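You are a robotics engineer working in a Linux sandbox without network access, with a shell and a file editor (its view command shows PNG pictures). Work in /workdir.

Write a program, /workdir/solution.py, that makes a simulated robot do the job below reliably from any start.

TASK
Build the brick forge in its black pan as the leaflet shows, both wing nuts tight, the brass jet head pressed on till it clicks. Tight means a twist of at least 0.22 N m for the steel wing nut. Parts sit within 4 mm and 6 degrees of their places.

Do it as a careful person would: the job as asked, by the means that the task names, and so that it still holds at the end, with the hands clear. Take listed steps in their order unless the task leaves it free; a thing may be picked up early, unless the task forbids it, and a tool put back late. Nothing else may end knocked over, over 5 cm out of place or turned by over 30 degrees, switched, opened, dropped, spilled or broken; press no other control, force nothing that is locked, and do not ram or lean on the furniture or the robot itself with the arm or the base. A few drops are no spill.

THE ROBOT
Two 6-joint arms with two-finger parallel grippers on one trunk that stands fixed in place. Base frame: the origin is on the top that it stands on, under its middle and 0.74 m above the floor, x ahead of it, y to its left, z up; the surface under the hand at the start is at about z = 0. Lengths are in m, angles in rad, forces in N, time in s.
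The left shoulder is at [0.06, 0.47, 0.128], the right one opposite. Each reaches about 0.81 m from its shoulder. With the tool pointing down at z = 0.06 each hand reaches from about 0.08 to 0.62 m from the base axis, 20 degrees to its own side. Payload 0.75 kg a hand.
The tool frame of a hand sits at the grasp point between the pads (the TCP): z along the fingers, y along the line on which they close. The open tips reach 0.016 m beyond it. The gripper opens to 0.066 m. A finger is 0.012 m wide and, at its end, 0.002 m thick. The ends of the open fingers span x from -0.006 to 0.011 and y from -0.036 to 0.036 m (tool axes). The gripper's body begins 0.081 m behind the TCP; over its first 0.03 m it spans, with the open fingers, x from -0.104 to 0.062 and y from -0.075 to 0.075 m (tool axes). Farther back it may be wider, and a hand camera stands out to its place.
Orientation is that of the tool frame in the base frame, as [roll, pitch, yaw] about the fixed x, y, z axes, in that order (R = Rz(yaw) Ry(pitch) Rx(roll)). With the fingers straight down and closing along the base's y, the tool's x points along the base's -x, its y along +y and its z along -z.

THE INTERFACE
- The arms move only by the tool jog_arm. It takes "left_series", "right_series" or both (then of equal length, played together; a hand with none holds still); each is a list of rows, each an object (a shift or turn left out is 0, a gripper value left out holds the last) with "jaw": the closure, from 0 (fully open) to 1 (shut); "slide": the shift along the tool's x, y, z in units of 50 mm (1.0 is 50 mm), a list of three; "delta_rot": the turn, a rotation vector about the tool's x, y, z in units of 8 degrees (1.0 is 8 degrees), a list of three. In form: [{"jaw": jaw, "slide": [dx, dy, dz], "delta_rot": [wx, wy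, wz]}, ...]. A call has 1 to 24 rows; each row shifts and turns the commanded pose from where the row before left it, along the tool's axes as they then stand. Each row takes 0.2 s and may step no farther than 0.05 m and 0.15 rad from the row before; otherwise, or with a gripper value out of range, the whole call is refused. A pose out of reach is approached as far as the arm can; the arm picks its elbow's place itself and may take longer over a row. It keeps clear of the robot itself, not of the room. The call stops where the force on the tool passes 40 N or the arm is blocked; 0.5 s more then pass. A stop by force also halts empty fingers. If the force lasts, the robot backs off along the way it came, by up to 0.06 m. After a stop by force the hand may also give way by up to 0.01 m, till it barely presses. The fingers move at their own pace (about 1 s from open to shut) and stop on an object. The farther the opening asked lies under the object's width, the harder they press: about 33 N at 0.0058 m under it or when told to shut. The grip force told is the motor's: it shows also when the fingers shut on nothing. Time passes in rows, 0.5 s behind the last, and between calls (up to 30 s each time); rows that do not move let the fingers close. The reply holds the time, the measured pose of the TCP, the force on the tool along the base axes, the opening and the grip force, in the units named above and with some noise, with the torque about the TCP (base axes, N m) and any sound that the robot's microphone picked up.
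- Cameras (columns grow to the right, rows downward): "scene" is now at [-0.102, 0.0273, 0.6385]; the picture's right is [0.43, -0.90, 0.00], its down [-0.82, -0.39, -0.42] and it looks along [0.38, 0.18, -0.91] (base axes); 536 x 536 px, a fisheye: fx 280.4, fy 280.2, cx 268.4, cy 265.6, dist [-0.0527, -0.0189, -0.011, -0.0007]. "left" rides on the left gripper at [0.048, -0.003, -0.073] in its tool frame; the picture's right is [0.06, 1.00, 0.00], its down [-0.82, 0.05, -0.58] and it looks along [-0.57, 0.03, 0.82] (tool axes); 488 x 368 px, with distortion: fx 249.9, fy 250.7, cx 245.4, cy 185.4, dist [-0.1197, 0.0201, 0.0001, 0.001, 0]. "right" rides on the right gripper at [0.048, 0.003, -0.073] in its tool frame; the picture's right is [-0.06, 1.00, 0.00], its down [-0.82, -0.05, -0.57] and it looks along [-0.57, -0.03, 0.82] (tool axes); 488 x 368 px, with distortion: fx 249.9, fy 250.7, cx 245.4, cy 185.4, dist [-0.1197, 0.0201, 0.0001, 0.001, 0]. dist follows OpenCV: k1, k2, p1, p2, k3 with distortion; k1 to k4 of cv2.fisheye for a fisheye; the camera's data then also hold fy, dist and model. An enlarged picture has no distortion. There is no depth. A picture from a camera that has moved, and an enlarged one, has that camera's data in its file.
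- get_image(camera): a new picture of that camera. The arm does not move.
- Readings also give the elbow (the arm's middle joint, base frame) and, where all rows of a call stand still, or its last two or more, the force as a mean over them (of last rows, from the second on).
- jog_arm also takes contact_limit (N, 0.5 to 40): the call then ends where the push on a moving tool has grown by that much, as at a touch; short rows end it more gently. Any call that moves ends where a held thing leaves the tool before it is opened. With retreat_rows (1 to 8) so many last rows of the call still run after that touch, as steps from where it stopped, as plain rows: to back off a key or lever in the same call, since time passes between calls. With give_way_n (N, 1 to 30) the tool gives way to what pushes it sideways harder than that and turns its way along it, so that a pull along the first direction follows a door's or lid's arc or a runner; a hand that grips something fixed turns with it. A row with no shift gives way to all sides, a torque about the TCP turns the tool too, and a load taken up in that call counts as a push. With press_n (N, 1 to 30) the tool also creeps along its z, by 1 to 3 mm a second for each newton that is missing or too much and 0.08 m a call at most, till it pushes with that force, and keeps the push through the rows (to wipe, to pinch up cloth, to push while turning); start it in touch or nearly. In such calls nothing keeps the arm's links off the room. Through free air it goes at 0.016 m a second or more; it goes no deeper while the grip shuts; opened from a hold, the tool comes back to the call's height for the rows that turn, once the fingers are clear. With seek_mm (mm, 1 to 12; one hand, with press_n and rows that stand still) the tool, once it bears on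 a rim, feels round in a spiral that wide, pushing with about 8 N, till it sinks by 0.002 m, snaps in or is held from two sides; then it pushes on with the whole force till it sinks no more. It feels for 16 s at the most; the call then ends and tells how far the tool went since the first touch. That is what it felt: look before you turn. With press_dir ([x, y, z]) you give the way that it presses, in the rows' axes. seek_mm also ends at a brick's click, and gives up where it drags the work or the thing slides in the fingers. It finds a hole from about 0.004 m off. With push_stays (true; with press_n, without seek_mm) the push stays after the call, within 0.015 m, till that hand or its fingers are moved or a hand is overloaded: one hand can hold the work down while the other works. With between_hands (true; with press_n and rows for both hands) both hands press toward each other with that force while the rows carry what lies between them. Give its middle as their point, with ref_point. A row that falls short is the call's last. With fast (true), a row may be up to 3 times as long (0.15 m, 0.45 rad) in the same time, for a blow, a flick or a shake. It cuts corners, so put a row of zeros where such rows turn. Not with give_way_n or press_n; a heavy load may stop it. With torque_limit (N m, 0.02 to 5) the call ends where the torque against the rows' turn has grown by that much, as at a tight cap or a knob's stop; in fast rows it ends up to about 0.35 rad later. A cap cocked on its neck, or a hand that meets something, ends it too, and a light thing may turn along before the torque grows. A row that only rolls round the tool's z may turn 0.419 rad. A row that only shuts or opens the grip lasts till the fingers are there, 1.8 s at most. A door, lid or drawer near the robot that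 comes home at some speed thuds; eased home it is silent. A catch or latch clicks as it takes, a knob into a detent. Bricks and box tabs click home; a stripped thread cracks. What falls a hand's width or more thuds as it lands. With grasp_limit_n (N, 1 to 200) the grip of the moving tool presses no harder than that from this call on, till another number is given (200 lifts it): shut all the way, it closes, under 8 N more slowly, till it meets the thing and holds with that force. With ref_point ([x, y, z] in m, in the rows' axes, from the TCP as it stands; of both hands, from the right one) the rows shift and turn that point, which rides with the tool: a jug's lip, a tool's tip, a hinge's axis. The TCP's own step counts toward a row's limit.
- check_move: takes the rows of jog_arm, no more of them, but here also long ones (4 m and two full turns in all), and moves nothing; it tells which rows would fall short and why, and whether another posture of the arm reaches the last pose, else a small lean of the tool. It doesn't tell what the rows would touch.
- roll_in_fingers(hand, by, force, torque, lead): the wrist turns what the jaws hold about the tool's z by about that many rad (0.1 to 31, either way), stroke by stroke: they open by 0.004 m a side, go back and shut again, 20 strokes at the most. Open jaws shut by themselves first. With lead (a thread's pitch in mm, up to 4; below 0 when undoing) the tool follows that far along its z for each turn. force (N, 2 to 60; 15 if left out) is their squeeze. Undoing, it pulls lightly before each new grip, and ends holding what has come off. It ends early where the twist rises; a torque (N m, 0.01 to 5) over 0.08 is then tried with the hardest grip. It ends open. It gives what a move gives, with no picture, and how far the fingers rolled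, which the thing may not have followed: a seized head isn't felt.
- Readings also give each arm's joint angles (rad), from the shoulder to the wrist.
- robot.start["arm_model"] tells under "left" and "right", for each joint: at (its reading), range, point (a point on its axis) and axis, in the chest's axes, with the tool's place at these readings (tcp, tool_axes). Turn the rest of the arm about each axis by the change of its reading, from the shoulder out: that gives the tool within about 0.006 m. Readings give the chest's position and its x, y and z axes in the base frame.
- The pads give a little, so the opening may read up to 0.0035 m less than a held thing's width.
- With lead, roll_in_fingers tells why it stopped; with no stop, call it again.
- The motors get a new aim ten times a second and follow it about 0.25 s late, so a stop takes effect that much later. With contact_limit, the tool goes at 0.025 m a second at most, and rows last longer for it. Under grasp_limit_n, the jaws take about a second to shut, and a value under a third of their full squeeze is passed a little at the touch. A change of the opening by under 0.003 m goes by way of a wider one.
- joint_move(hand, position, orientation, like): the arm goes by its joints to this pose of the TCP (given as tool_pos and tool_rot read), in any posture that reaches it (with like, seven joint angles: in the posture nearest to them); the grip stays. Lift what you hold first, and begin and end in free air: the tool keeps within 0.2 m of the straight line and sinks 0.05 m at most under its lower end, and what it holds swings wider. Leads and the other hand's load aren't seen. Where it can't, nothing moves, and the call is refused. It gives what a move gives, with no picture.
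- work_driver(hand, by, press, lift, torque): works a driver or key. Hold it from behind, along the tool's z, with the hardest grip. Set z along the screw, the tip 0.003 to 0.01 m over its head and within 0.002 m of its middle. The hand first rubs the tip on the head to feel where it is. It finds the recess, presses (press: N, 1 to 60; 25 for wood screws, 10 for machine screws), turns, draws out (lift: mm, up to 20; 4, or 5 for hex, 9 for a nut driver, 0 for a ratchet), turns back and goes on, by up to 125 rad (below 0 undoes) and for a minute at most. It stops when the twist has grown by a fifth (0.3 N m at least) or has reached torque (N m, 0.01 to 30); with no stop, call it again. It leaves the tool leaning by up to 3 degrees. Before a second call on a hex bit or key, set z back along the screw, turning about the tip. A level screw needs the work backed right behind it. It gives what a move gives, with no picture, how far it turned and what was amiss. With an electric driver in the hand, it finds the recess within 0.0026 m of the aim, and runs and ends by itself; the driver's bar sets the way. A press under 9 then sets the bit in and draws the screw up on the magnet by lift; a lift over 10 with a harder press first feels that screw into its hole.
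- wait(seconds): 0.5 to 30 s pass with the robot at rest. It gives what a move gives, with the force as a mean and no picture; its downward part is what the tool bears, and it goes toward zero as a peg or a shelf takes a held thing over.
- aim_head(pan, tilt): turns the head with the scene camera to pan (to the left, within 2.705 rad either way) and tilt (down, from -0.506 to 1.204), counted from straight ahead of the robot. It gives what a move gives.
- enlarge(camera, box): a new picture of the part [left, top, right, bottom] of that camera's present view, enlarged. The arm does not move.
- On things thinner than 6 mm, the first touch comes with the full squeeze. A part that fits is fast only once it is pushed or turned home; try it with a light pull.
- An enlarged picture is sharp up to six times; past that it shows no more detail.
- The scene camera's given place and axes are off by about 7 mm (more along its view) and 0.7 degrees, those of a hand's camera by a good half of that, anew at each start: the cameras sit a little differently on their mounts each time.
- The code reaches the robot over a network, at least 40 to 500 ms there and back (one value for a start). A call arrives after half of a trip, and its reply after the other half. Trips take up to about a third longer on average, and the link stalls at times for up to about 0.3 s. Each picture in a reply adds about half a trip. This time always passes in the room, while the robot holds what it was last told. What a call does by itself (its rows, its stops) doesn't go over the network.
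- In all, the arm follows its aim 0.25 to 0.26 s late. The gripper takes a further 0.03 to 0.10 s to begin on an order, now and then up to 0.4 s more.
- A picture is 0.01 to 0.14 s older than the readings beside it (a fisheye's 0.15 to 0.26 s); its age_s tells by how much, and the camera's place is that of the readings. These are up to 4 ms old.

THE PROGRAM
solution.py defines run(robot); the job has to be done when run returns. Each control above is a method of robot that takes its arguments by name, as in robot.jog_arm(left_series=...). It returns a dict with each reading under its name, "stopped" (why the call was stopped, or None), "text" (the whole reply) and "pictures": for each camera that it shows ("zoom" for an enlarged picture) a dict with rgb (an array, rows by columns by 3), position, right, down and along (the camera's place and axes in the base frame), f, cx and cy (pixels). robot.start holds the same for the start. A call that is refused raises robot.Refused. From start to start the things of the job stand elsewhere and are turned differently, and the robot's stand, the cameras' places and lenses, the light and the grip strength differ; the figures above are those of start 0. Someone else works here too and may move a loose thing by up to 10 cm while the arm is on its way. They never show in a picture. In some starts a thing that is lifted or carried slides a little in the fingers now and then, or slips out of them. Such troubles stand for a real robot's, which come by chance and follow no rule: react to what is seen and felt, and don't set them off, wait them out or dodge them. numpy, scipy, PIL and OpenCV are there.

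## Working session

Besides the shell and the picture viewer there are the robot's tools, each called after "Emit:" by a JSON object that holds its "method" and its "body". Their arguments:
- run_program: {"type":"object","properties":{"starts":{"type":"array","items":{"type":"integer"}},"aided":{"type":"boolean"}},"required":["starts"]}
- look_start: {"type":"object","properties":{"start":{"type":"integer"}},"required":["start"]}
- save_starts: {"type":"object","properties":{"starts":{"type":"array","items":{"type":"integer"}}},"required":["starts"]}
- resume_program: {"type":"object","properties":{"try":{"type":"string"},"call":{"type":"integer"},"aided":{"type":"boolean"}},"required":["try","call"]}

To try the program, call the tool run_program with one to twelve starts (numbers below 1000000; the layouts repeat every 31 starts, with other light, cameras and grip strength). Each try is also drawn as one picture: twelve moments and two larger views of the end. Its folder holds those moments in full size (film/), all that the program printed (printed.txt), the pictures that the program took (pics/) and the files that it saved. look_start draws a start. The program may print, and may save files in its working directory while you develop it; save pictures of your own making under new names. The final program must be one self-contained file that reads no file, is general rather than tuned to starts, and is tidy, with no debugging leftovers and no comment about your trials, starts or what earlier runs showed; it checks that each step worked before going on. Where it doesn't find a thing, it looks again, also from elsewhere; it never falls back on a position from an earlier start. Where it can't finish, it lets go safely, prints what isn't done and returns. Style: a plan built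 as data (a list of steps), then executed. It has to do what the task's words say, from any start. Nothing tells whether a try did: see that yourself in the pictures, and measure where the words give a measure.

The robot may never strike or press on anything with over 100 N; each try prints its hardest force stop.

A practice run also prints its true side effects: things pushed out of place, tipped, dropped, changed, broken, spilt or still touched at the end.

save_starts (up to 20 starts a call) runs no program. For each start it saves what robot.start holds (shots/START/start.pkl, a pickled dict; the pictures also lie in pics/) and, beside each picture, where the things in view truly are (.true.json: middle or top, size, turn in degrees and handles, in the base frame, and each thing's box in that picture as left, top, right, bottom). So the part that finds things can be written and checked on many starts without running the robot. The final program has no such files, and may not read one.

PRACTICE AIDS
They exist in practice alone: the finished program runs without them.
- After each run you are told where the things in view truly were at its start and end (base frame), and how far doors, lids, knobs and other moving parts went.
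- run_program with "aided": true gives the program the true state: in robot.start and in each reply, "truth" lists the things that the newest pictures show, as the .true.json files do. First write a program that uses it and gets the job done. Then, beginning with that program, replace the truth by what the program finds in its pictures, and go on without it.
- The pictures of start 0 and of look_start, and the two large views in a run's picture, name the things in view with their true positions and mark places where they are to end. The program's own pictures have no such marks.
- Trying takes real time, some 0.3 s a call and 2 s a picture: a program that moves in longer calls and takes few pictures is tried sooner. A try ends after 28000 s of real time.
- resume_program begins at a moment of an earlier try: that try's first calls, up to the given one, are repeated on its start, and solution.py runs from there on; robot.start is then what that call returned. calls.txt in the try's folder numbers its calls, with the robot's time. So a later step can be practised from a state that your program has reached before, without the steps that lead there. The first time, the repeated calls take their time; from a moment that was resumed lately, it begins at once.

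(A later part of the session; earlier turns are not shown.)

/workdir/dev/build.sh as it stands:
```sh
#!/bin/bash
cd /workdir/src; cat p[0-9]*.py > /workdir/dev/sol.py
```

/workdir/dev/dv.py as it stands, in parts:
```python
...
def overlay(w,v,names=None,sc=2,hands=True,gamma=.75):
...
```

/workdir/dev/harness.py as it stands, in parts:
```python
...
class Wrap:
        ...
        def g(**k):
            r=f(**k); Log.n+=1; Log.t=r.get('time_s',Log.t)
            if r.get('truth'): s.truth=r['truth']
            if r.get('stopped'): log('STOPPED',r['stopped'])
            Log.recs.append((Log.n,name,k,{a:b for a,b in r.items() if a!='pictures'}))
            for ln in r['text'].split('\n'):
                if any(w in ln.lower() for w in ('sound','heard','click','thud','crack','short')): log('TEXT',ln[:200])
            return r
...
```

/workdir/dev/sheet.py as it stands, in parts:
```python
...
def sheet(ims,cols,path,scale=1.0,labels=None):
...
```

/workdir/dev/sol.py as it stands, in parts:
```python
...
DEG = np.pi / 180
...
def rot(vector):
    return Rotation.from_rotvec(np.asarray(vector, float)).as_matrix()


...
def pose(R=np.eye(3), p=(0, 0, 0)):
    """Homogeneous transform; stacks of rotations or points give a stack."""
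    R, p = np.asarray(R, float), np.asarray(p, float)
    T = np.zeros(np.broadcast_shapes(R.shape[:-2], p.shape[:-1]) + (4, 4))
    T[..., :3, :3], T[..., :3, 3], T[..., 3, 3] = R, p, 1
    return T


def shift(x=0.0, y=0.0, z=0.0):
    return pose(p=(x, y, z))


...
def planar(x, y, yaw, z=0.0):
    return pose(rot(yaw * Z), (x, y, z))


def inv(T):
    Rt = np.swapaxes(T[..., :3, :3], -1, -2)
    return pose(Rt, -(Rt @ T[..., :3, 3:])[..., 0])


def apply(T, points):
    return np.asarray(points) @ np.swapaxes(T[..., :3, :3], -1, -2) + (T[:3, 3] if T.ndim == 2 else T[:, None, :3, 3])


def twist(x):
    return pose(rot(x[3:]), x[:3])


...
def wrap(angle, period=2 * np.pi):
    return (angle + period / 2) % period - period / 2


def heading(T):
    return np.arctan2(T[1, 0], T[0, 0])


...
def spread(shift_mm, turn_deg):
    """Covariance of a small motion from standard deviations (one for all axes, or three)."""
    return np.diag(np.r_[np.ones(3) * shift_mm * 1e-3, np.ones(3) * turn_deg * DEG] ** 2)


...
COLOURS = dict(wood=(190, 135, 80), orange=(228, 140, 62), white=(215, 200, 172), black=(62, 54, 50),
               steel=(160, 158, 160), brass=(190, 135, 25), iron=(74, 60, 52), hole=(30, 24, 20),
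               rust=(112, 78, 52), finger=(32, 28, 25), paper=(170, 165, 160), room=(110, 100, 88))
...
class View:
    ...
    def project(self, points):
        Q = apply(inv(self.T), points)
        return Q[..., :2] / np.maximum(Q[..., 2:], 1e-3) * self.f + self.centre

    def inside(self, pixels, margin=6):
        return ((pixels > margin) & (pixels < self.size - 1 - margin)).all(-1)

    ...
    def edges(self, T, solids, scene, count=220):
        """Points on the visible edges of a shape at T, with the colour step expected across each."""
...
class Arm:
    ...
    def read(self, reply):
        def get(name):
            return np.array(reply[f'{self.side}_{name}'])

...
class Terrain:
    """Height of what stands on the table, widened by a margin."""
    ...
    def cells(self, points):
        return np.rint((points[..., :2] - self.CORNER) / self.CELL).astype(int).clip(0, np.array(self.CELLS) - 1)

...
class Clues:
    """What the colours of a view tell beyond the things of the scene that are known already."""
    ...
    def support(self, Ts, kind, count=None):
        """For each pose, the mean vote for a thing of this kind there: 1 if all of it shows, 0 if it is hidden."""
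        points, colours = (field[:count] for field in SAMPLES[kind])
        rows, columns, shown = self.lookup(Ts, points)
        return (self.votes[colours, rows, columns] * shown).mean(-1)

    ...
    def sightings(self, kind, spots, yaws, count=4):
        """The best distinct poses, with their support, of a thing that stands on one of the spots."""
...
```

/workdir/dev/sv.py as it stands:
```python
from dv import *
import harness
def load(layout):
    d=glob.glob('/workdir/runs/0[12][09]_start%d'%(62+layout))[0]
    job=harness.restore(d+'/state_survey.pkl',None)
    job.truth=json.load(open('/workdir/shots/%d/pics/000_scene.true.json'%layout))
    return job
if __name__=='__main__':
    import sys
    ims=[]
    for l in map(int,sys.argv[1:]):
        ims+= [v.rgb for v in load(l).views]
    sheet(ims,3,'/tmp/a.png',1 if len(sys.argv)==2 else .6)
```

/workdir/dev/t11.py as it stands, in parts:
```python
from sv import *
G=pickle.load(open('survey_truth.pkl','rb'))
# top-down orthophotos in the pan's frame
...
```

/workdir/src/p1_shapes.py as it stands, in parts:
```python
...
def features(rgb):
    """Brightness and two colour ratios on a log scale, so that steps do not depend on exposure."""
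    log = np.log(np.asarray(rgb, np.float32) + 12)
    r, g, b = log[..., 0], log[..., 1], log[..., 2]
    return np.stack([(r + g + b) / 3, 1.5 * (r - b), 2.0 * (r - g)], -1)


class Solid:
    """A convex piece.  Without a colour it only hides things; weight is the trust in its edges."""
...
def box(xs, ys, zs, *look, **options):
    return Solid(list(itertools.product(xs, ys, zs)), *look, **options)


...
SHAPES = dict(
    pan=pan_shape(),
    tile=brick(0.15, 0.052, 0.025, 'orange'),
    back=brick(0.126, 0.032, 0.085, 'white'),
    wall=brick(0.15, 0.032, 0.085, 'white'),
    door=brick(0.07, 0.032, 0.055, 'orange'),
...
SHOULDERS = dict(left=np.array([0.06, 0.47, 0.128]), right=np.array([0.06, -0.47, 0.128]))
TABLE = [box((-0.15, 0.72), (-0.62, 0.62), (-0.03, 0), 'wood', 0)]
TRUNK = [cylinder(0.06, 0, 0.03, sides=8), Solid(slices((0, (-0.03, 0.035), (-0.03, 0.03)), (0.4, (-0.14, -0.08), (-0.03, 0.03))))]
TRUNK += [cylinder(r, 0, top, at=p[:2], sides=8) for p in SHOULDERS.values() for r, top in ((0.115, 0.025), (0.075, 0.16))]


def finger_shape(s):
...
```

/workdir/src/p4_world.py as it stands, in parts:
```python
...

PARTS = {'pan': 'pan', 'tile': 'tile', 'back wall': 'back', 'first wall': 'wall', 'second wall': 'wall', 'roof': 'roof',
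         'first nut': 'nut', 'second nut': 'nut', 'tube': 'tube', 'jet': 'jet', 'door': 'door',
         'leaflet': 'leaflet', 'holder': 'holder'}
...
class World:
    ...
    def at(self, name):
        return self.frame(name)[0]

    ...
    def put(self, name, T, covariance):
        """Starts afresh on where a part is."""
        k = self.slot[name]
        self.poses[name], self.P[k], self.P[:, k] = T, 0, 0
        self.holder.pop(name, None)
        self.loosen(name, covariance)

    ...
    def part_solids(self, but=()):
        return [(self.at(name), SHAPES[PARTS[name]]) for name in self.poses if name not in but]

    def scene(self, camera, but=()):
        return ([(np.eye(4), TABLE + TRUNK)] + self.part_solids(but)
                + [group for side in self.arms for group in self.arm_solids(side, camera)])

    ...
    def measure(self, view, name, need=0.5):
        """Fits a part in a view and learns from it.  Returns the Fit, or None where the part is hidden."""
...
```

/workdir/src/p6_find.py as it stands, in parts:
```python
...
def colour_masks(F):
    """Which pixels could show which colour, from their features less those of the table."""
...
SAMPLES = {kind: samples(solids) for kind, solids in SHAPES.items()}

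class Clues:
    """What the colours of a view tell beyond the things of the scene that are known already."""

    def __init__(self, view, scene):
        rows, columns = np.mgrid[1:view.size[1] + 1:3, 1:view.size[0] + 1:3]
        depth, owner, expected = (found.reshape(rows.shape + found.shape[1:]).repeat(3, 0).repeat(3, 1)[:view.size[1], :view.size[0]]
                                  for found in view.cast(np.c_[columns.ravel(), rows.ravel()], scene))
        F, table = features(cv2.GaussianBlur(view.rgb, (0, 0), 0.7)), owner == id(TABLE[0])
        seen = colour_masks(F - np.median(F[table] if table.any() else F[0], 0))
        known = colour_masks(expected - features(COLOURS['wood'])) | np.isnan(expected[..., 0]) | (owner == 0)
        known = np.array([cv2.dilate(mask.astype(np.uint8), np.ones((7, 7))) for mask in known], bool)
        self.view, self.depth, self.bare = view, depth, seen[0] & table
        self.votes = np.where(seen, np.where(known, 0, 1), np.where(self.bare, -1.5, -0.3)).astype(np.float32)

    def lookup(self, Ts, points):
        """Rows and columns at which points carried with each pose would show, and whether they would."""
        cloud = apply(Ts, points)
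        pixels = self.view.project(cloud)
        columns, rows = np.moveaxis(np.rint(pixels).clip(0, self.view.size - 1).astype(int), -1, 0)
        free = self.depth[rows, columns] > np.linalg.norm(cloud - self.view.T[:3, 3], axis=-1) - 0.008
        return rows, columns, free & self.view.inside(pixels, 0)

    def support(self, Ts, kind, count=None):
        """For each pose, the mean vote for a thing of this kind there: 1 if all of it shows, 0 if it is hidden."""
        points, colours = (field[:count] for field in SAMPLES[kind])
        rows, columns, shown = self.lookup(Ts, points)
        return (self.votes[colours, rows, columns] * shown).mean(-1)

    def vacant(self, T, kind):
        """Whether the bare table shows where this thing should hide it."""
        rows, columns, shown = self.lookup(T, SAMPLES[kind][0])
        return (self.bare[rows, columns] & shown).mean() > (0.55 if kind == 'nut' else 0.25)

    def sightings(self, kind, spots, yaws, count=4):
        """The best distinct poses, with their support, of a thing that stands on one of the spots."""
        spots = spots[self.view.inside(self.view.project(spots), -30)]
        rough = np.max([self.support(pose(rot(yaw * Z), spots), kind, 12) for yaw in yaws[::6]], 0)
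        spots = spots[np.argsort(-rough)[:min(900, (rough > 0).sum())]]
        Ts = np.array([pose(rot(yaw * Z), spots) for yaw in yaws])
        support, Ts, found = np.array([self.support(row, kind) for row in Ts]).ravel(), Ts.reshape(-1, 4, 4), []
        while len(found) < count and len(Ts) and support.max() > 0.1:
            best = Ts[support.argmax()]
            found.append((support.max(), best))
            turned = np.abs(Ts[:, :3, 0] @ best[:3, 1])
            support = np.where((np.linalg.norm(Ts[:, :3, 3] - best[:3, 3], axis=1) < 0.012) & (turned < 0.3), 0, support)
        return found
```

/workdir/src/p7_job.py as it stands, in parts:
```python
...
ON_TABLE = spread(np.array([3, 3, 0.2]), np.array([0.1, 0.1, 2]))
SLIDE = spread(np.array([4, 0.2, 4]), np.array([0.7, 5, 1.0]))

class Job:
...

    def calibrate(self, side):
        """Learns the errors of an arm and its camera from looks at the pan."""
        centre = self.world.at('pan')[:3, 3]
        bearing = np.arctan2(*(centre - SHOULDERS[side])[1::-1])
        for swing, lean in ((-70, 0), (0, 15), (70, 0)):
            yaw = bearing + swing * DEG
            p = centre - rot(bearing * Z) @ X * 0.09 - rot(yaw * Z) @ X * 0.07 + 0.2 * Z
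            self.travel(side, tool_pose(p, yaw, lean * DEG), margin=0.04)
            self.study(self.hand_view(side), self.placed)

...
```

View /tmp/a.png

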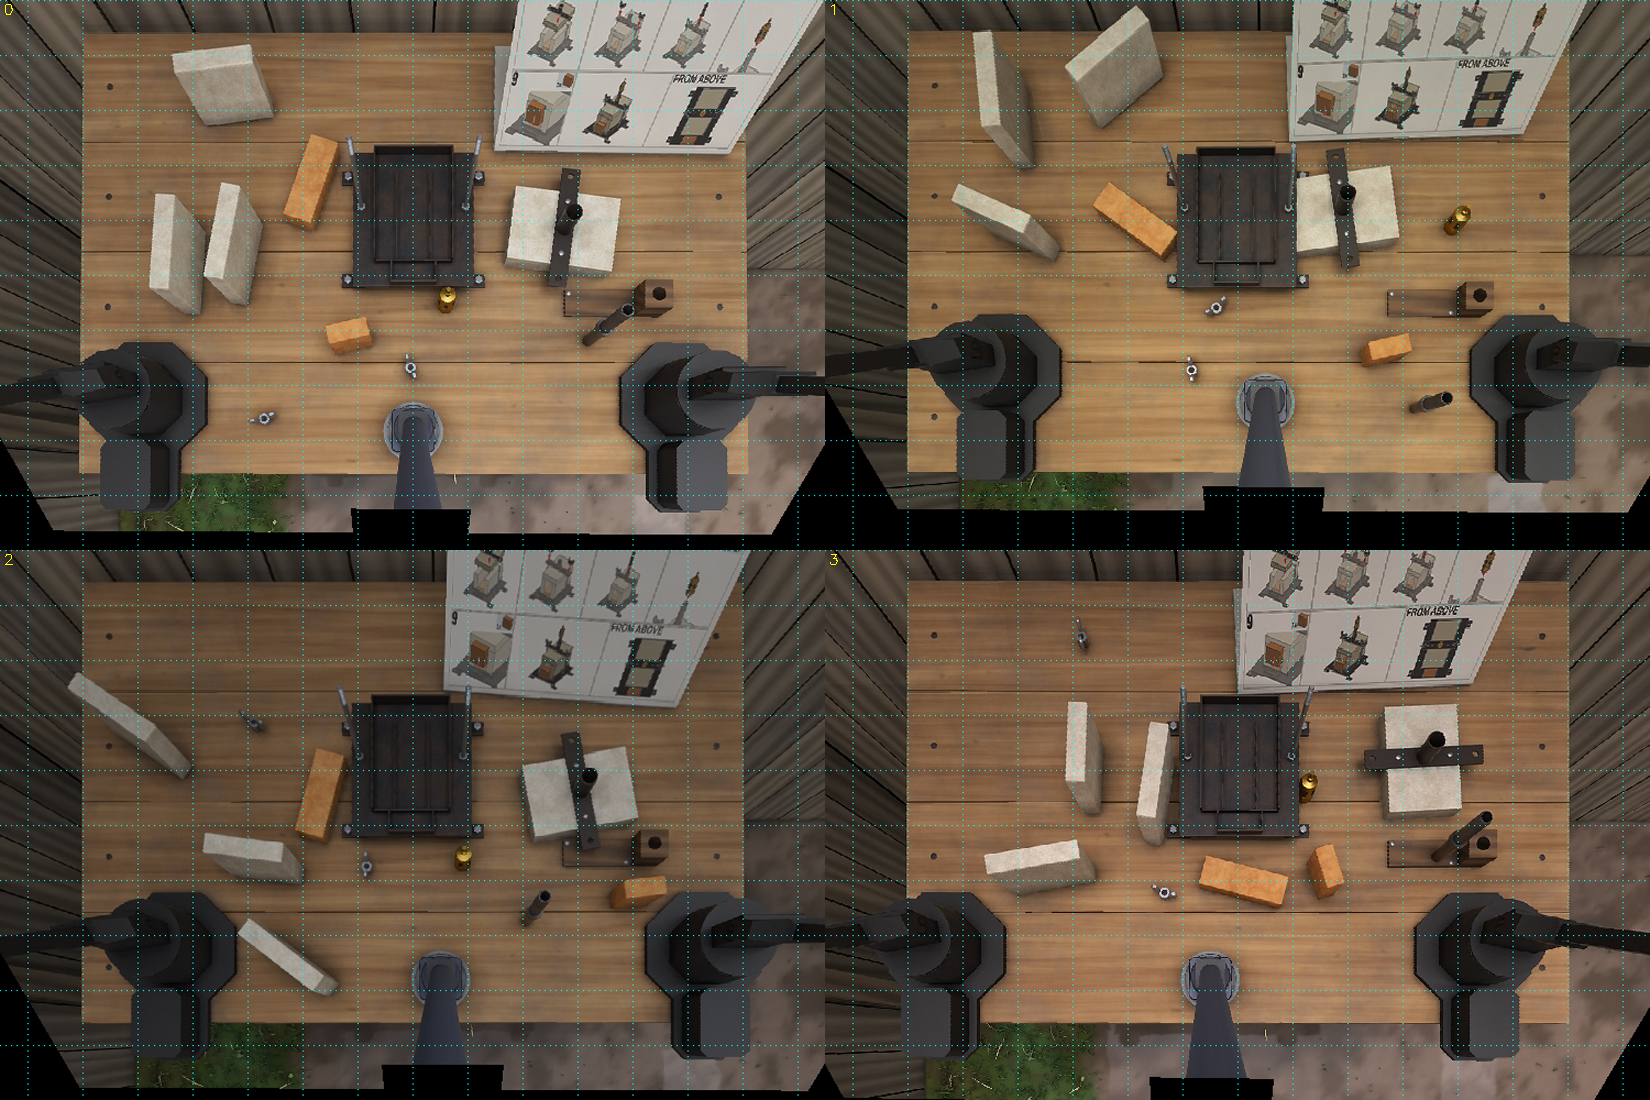

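```bash
cd /workdir; python3 - <<'EOF'
p='/workdir/src/p1_shapes.py'; s=open(p).read()
s=s.replace("TABLE = [box((-0.15, 0.72), (-0.62, 0.62), (-0.03, 0), 'wood', 0)]","TABLE = [box((-0.46, 0.34), (-0.6, 0.6), (-0.03, 0), 'wood', 0)]      # in the frame of the pan, which is bolted to it")
s=s.replace("for r, top in ((0.115, 0.025), (0.075, 0.16))]\n","for r, top in ((0.115, 0.025), (0.075, 0.16))]\nTRUNK += [box((x - 0.21, x), (y - 0.06, y + 0.06), (0, 0.085)) for x, y, _ in SHOULDERS.values()]\n")
open(p,'w').write(s)
p='/workdir/src/p4_world.py'; s=open(p).read()
s=s.replace("""        return ([(np.eye(4), TABLE + TRUNK)] + self.part_solids(but)""","""        return ([(self.poses.get('pan', shift(x=0.38)), TABLE), (np.eye(4), TRUNK)] + self.part_solids(but)""")
open(p,'w').write(s)
p='/workdir/src/p7_job.py'; s=open(p).read()
s=s.replace("""    def calibrate(self, side):""","""    def spots(self, name):
        \"\"\"Points of the table, or of the fixtures on it, where a thing may stand.\"\"\"
        world = self.world
        grid = np.mgrid[-0.09:0.74:0.004, -0.64:0.64:0.004].reshape(2, -1).T
        terrain = Terrain([(world.at(n), SHAPES[n][:1]) for n in ('pan', 'holder') if n in world.poses and n != name], 0)
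        return np.c_[grid, terrain.heights[tuple(terrain.cells(grid).T)]]

    def find(self, name, views):
        \"\"\"Searches the views for a thing, wherever it may stand.  Tells whether it was found.\"\"\"
        world, kind, spots, found = self.world, PARTS[name], self.spots(name), []
        world.poses.pop(name, None)
        for view in views:
            view.T = world.at(view.camera)
            clues = Clues(view, world.scene(view.camera))
            found += [(support, T, clues) for support, T in clues.sightings(kind, spots, YAWS.get(kind, YAWS['brick']))]
        rated = []
        for _, T, clues in sorted(found, key=lambda row: -row[0])[:6]:
            world.put(name, T, SIGHTED)
            fit = world.measure(clues.view, name, need=np.inf)
            if fit:
                T = T @ twist(fit.motion)
                rated.append((fit.share + clues.support(T, kind), T, clues.view, fit.share))
        world.poses.pop(name, None)
        self.rated = rated
        score, T, view, _ = max(rated, key=lambda row: row[0], default=(0, None, None, 0))
        if score > 0.9:
            world.put(name, planar(*T[:2, 3], heading(T), spots[np.linalg.norm(spots[:, :2] - T[:2, 3], axis=1).argmin(), 2]), SIGHTED)
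            world.measure(view, name, need=0)
        return name in world.poses

    def calibrate(self, side):""")
s=s.replace("""SLIDE = spread(""","""SIGHTED = spread(np.array([5, 5, 0.2]), np.array([0.1, 0.1, 6]))
YAWS = {kind: np.arange(*degrees) * DEG for kind, degrees in dict(
    brick=(0, 180, 7.5), tube=(0, 1), jet=(0, 1), pan=(-30, 31, 5), leaflet=(-30, 31, 3), holder=(0, 360, 7.5)).items()}
SLIDE = spread(""")
open(p,'w').write(s)
EOF
bash dev/build.sh; cd dev; cat > t12.py <<'EOF'
from sv import *
import sys
G=pickle.load(open('survey_truth.pkl','rb'))
ORDER=['pan','leaflet','roof','first wall','second wall','back wall','tile','door','holder','jet','tube','first nut','second nut']
for l in map(int,sys.argv[1:]):
    job=load(l); w=job.world; g=G[l]; t=time.time(); s=''
    for n in ORDER:
        ok=job.find(n,job.views); r=sorted(job.rated,key=lambda r:-r[0])
        if not ok: s+=' | %s MISSING %s'%(n,[round(x[0],2) for x in r[:2]]); continue
        T=w.at(n); far=[x[0] for x in r if np.linalg.norm(x[1][:3,3]-r[0][1][:3,3])>.015]
        s+=' | %s %.2f(%.2f)/%.2f'%(n.replace('first ','').replace('second ','')[:4],r[0][0],r[0][3],max(far,default=0))
        if n=='holder': s+=' %s %.0f'%((apply(inv(w.at('pan')),T[:3,3])*1e3).round(),heading(T)/DEG); continue
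        Tg=min([g['poses'][m] for m in g['poses'] if PARTS[m]==PARTS[n]],key=lambda A:np.linalg.norm(A[:3,3]-T[:3,3]))
        e=np.linalg.norm(apply(inv(w.at('pan')),T[:3,3])-apply(inv(g['poses']['pan']),Tg[:3,3]))*1e3; a=abs(wrap(heading(T)-heading(Tg),np.pi))/DEG
        if e>8 or (a>6 and n not in('tube','jet')): s+=' BAD %.0fmm %.0fdeg'%(e,a)
    print(l,'%.0fs'%(time.time()-t),s,flush=True)
    sheet([overlay(w,v,None,1,False) for v in job.views],3,'/tmp/f%d.png'%l)
EOF
export OMP_NUM_THREADS=1 OPENBLAS_NUM_THREADS=1; (python3 t12.py 0 > /tmp/o1 2>&1 &  python3 t12.py 10 > /tmp/o2 2>&1; wait); cat /tmp/o1 /tmp/o2
```

```text
0 120s  | pan 1.76(0.79)/0.00 | leaflet MISSING [np.float64(0.64), np.float64(0.63)] | roof 1.67(0.92)/0.83 | wall 1.98(0.98)/1.27 | wall 1.23(0.33)/1.22 BAD 611mm 80deg | back 1.96(0.96)/1.78 | tile 1.93(0.93)/0.00 | door 1.90(0.90)/0.00 | hold 1.33(0.66)/0.94 [-153. -354.    0.] 0 | jet 1.74(0.92)/0.00 | tube 1.54(0.87)/0.00 | nut 1.34(0.34)/1.34 BAD 652mm 86deg | nut 1.39(0.39)/1.30 BAD 616mm 82deg
10 116s  | pan 1.76(0.80)/0.00 | leaflet MISSING [np.float64(0.67), np.float64(0.62)] | roof MISSING [np.float64(0.85), np.float64(0.79)] | wall 1.29(0.32)/1.26 BAD 672mm 22deg | wall 1.99(0.99)/1.97 | back 1.86(0.86)/1.80 BAD 298mm 62deg | tile 1.89(0.89)/0.00 | door 1.99(0.99)/0.00 | hold 1.35(0.72)/0.92 [-153. -353.   -0.] 0 | jet 1.80(0.94)/0.00 | tube 0.98(0.24)/0.89 BAD 295mm 64deg | nut 1.25(0.28)/1.23 BAD 303mm 72deg | nut 1.31(0.32)/1.27 BAD 585mm 86deg
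```

```bash
cd /workdir; python3 - <<'EOF'
p='/workdir/src/p6_find.py'; s=open(p).read()
a=s.index("class Clues:")
s=s[:a]+'''class Clues:
    """What the colours of a view tell beyond the things of the scene that are known already."""

    def __init__(self, view, scene):
        self.view, self.grid = view, np.stack(np.mgrid[1:view.size[1]:3, 1:view.size[0]:3][::-1], -1)
        self.depth, owner, expected = self.cast(scene)
        F, self.table = features(cv2.GaussianBlur(view.rgb, (0, 0), 0.7)), owner == id(TABLE[0])
        self.seen = colour_masks(F - np.median(F[self.table] if self.table.any() else F[0], 0))
        self.bare = self.seen[0] & self.table
        self.votes = np.where(self.seen, 1, np.where(self.bare, -1.5, -0.3)).astype(np.float32)
        self.discount(expected, owner == 0)

    def cast(self, scene):
        return (cv2.resize(found.reshape(self.grid.shape[:2] + (-1,)).astype(float), self.view.size, interpolation=cv2.INTER_NEAREST)
                for found in self.view.cast(self.grid.reshape(-1, 2), scene))

    def discount(self, expected, anything=False):
        """Takes the votes from pixels whose colour is as expected."""
        known = colour_masks(expected - features(COLOURS['wood'])) | np.isnan(expected[..., 0]) | anything
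        self.votes[self.seen & np.array([cv2.dilate(mask.astype(np.uint8), np.ones((7, 7))) for mask in known], bool)] = 0

    def add(self, T, solids):
        """Takes one more thing as known."""
        depth, _, expected = self.cast([(T, solids)])
        self.discount(np.where((depth < self.depth)[..., None], expected, features(COLOURS['wood'])))
        self.depth = np.minimum(depth, self.depth)

    def lookup(self, Ts, points):
        """Rows and columns at which points carried with each pose would show, and whether they would."""
        cloud = apply(Ts, points)
        pixels = self.view.project(cloud)
        columns, rows = np.moveaxis(np.rint(pixels).clip(0, self.view.size - 1).astype(int), -1, 0)
        free = self.depth[rows, columns] > np.linalg.norm(cloud - self.view.T[:3, 3], axis=-1) - 0.008
        return rows, columns, free & self.view.inside(pixels, 0)

    def support(self, Ts, kind, count=None):
        """For each pose, the mean vote for a thing of this kind there: 1 if all of it shows, 0 if it is hidden."""
        points, colours = (field[:count] for field in SAMPLES[kind])
        rows, columns, shown = self.lookup(Ts, points)
        votes = self.votes[colours, rows, columns] * shown
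        return votes.sum(-1) / np.where(votes == 0, 0.3, 1).sum(-1)

    def vacant(self, T, kind):
        """Whether the bare table shows where this thing should hide it."""
        rows, columns, shown = self.lookup(T, SAMPLES[kind][0])
        return (self.bare[rows, columns] & shown).mean() > (0.55 if kind == 'nut' else 0.25)

    def sightings(self, kind, spots, yaws, count=4):
        """The best distinct poses, with their support, of a thing that stands on one of the spots."""
        colour, middle = np.bincount(SAMPLES[kind][1]).argmax(), min(SHAPES[kind][0].middle[2], 0.03)
        width = int(self.view.f * SHAPES[kind][0].reach / self.depth.min(initial=0.6, where=self.table)) + 2
        pixels = self.view.project(spots + middle * Z)
        spots, (columns, rows) = spots[self.view.inside(pixels, 0)], pixels[self.view.inside(pixels, 0)].astype(int).T
        spots = spots[cv2.blur(self.votes[colour].clip(0), (width, width))[rows, columns] > 0.06]
        rough = np.max([self.support(pose(rot(yaw * Z), spots), kind, 20) for yaw in yaws[::4]], 0)
        spots = spots[np.argsort(-rough)[:min(400, (rough > 0.05).sum())]]
        Ts = np.array([pose(rot(yaw * Z), spots) for yaw in yaws])
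        support, Ts, found = np.array([self.support(row, kind) for row in Ts]).ravel(), Ts.reshape(-1, 4, 4), []
        while len(found) < count and len(Ts) and support.max() > 0.2:
            best = Ts[support.argmax()]
            found.append((support.max(), best))
            turned = np.abs(Ts[:, :3, 0] @ best[:3, 1])
            support = np.where((np.linalg.norm(Ts[:, :3, 3] - best[:3, 3], axis=1) < 0.012) & (turned < 0.3), 0, support)
        return found

'''
open(p,'w').write(s)
p='/workdir/src/p7_job.py'; s=open(p).read()
a=s.index("    def find(self"); b=s.index("    def calibrate(")
s=s[:a]+'''    def find(self, names, views):
        """Searches the views for the named things, wherever they may stand.  Those not found are unknown afterwards."""
        world = self.world
        for name in names:
            world.poses.pop(name, None)
        for view in views:
            view.T = world.at(view.camera)
        sources = [Clues(view, world.scene(view.camera)) for view in views]
        for name in names:
            kind, spots, rated = PARTS[name], self.spots(), []
            found = [(*sighting, clues) for clues in sources for sighting in clues.sightings(kind, spots, YAWS.get(kind, YAWS['brick']))]
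            for _, T, clues in sorted(found, key=lambda row: -row[0])[:8]:
                world.put(name, T, SIGHTED)
                fit = world.measure(clues.view, name, need=np.inf)
                if fit and fit.share > 0.45:
                    rated.append((fit.share + clues.support(T @ twist(fit.motion), kind), T @ twist(fit.motion), clues.view, fit.share))
                if rated and rated[-1][0] > 1.7:
                    break
            world.poses.pop(name, None)
            self.rated[name] = rated
            score, T, view, _ = max(rated, key=lambda row: row[0], default=(0, None, None, 0))
            if score > 0.9:
                height = spots[np.linalg.norm(spots[:, :2] - T[:2, 3], axis=1).argmin(), 2]
                world.put(name, planar(*T[:2, 3], heading(T), height), SIGHTED)
                world.measure(view, name, need=0)
                for clues in sources:
                    clues.view.T = world.at(clues.view.camera)
                    clues.add(world.at(name), SHAPES[kind])

'''+s[b:]
s=s.replace("def spots(self, name):","def spots(self):").replace(" if n in world.poses and n != name], 0)"," if n in world.poses], 0)")
open(p,'w').write(s)
p='/workdir/dev/t12.py'; s=open(p).read()
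s=s.replace("""    for n in ORDER:
        ok=job.find(n,job.views); r=sorted(job.rated,key=lambda r:-r[0])""","""    job.rated={}; job.find(ORDER[:1],job.views); job.find(ORDER[1:],job.views)
    for n in ORDER:
        ok=n in w.poses; r=sorted(job.rated[n],key=lambda r:-r[0])""").replace("[round(x[0],2) for x in r[:2]]","[round(float(x[0]),2) for x in r[:2]]")
open(p,'w').write(s)
EOF
bash dev/build.sh; cd dev; export OMP_NUM_THREADS=1 OPENBLAS_NUM_THREADS=1; (python3 t12.py 0 > /tmp/o1 2>&1 &  python3 -m cProfile -s tottime t12.py 10 > /tmp/o2 2>&1; wait); cat /tmp/o1; head -25 /tmp/o2 | cut -c1-400
```

```text
0 44s  | pan 1.75(0.79)/0.00 | leaflet MISSING [0.78] | roof 1.69(0.94)/0.00 | first wall MISSING [] | second wall MISSING [] | back 1.96(0.96)/0.00 | tile 1.94(0.94)/0.00 | door 1.87(0.87)/0.00 | holder MISSING [] | jet 1.74(0.91)/0.00 | tube 1.80(0.83)/0.00 | first nut MISSING [] | second nut MISSING []
10 33s  | pan 1.76(0.80)/0.00 | leaf 0.92(0.62)/0.00 BAD 10mm 2deg | roof 1.60(0.94)/0.00 | wall 1.99(0.99)/0.00 | wall 1.96(0.96)/0.00 | back 1.95(0.95)/0.00 | tile 1.88(0.89)/0.00 | door 1.96(0.96)/0.00 | holder MISSING [] | jet 1.78(0.95)/0.00 | tube 1.80(0.80)/0.00 | nut 1.88(0.89)/0.00 | nut 1.54(0.90)/0.00
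         3047089 function calls (3032442 primitive calls) in 36.390 seconds

   Ordered by: internal time

   ncalls  tottime  percall  cumtime  percall filename:lineno(function)
     7720    5.209    0.001    5.249    0.001 sol.py:60(apply)
    71287    4.589    0.000    4.589    0.000 {method 'reduce' of 'numpy.ufunc' objects}
     3575    2.949    0.001    5.730    0.002 sol.py:297(project)
     2111    2.520    0.001   17.100    0.008 sol.py:904(lookup)
      444    1.677    0.004    1.677    0.004 {GaussianBlur}
     2111    1.609    0.001   18.935    0.009 sol.py:912(support)
    16713    1.232    0.000    1.769    0.000 sol.py:134(hit)
     2501    1.017    0.000    2.976    0.001 sol.py:301(inside)
     3654    0.994    0.000    0.998    0.000 _methods.py:98(_clip)
      864    0.952    0.001    0.952    0.001 {Sobel}
       84    0.913    0.011    2.030    0.024 sol.py:893(discount)
     1728    0.895    0.001    0.895    0.001 {built-in method numpy._core._multiarray_umath.c_einsum}
       96    0.863    0.009    0.938    0.010 sol.py:857(colour_masks)
     9770    0.800    0.000    2.876    0.000 _linalg.py:2623(norm)
     1512    0.758    0.001    0.758    0.001 {remap}
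       54    0.730    0.014    5.758    0.107 sol.py:383(search)
    36329    0.587    0.000    0.587    0.000 {method 'astype' of 'numpy.ndarray' objects}
      318    0.505    0.002    2.712    0.009 sol.py:307(cast)
       72    0.389    0.005    2.628    0.036 sol.py:898(add)
```

View /tmp/f10.png

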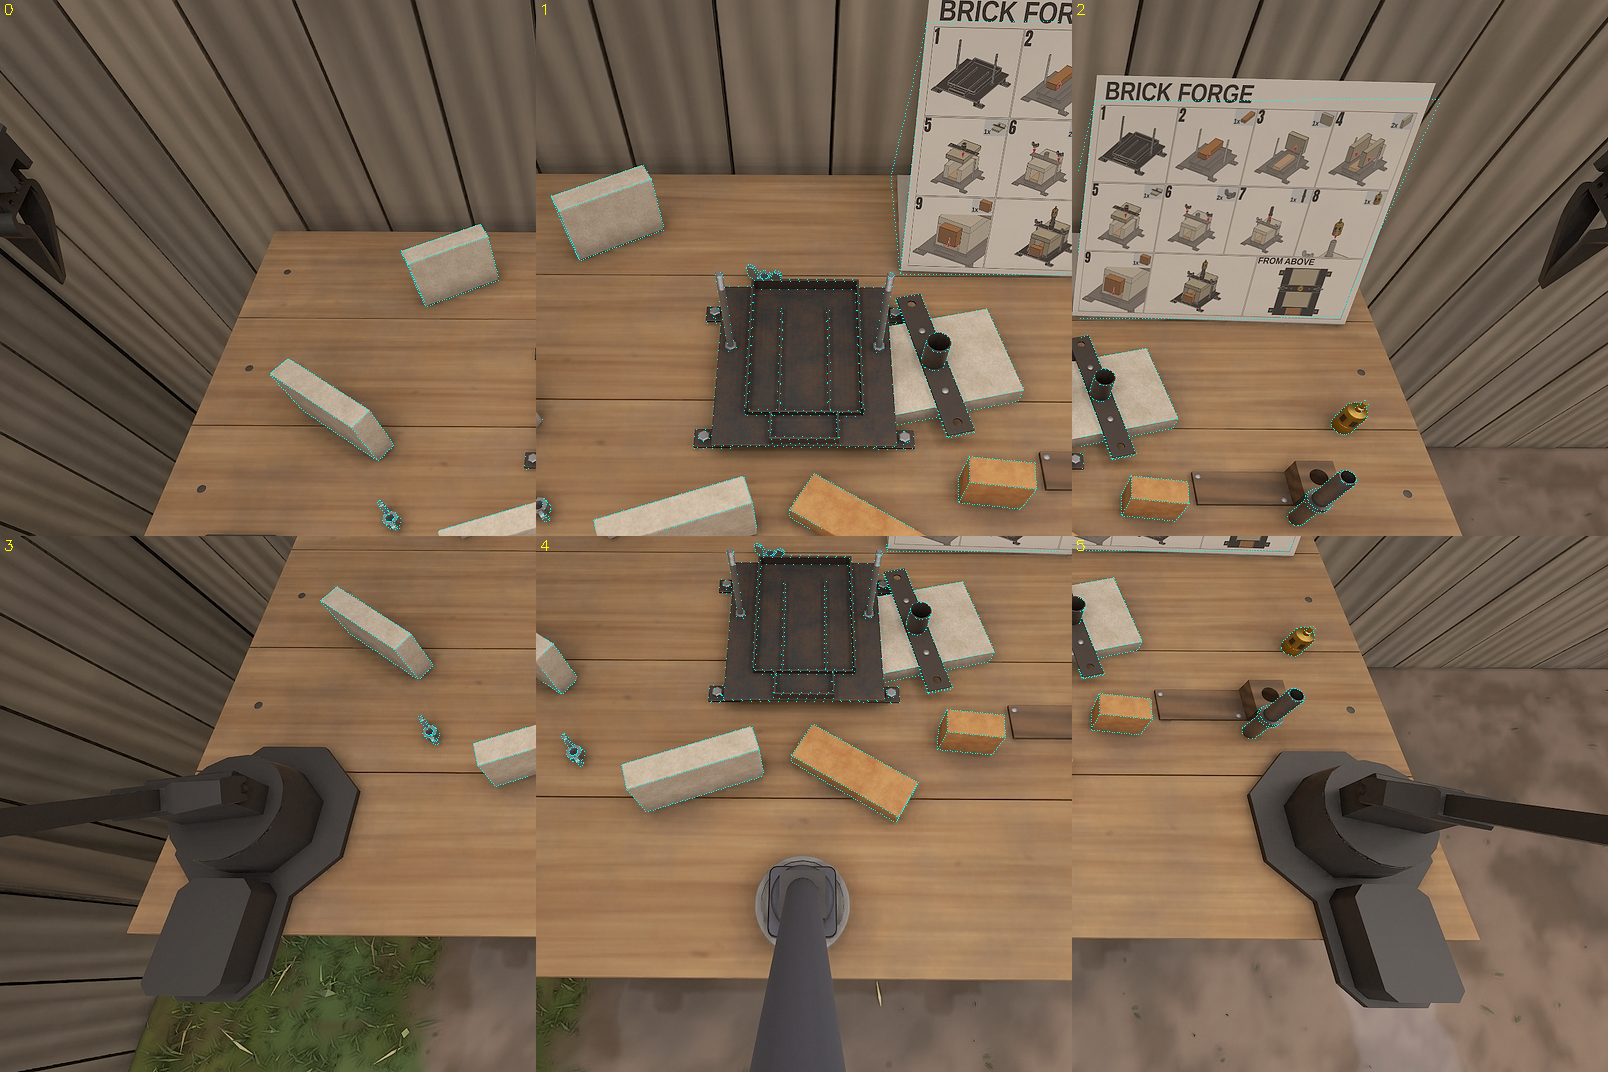

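```bash
cd /workdir/dev; cat > t13.py <<'EOF'
from sv import *
from scipy.optimize import minimize
G=pickle.load(open('survey_truth.pkl','rb'))
J={l:load(l) for l in (2,3,7,11,17,19)}
def holder(p):
    x,y0,y1,hw,t,yb,h,bw=p
    return [box((x-hw,x+hw),(y1,y0),(0,t),'rust'),box((x-bw,x+bw),(y1,yb),(t,h),'rust')]
ims=[]
p=[-.151,-.271,-.441,.025,.006,-.391,.04,.025]
for l,job in J.items():
    v=job.views[2]; v.T=G[l]['cam']; T=G[l]['poses']['pan']
    e=v.edges(T,holder(p),[],300); c=e.pixels.mean(0).astype(int)
    im=cv2.resize((255*(v.rgb/255.)**.6).astype(np.uint8),None,fx=3,fy=3,interpolation=cv2.INTER_CUBIC)
    for u in e.pixels: x,y=np.round((u+.5)*3-.5).astype(int); im[y:y+2,x:x+2]=(0,255,255)
    ims.append(im[max(c[1]*3-130,0):c[1]*3+130,c[0]*3-290:c[0]*3+270])
    px=v.project(apply(T,[(-.151,y,.006) for y in (-.29,-.33,-.37)]+[(-.17,-.4,.04),(-.13,-.435,.04),(-.176,-.415,.02),(-.151,-.391,.02),(-.2,-.33,0)])).round().astype(int).clip(0,535)
    F=features(cv2.GaussianBlur(v.rgb,(0,0),1.5))[px[:,1],px[:,0]]; print(l,(F-F[-1])[:-1,:2].ravel())
def leaf(p):
    x0,x1,h,x2=p
    return [Solid([(x+d,y,z) for x,z in((x0,0),(x1,h)) for d in (0,.002) for y in(-.21,.21)],'paper'),box((x0,x2),(-.21,.21),(0,.002),'paper')]
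for l in (2,3,7):
  for k in (1,2):
    v=J[l].views[k]; T=G[l]['poses']['leaflet']; v.T=G[l]['cam']
    e=v.edges(T,leaf([-.0965,.0375,.265,.0965]),[],300)
    im=v.rgb.copy()
    for u in e.pixels: x,y=np.round(u).astype(int); im[y:y+2,x:x+2]=(255,0,0)
    ims.append(im[:350])
sheet(ims,3,'/tmp/a.png')
print([t for t in J[2].truth['things'] if t['name']=='leaflet'])
EOF
python3 t13.py
```

```text
2 [-0.1  -0.14 -0.15 -0.17 -0.34 -0.24 -0.08 -0.08  0.   -0.04 -0.59 -0.12 -0.88 -0.02]
3 [-0.01 -0.03 -0.07 -0.08 -0.24 -0.17  0.01  0.02  0.09  0.05 -0.66  0.04 -0.82  0.03]
7 [-0.13 -0.15 -0.18 -0.19 -0.39 -0.25 -0.11 -0.12  0.03 -0.07 -0.65 -0.14 -0.92 -0.06]
11 [-0.16 -0.19 -0.21 -0.23 -0.38 -0.29 -0.15 -0.13 -0.02 -0.12 -0.79 -0.07 -0.93 -0.06]
17 [-0.13 -0.14 -0.19 -0.18 -0.4  -0.25 -0.18 -0.11 -0.1  -0.06 -0.8  -0.05 -1.   -0.06]
19 [-0.14 -0.16 -0.2  -0.21 -0.37 -0.29 -0.16 -0.13 -0.12 -0.11 -0.73 -0.12 -0.97 -0.04]
[{'name': 'leaflet', 'centre': [0.631, -0.279, 0.133], 'size': [0.42, 0.193, 0.265], 'yaw': -89.0, 'tilt': 0, 'foot_top_z': [0.0, 0.265], 'box': [323, 121, 469, 240]}]
```

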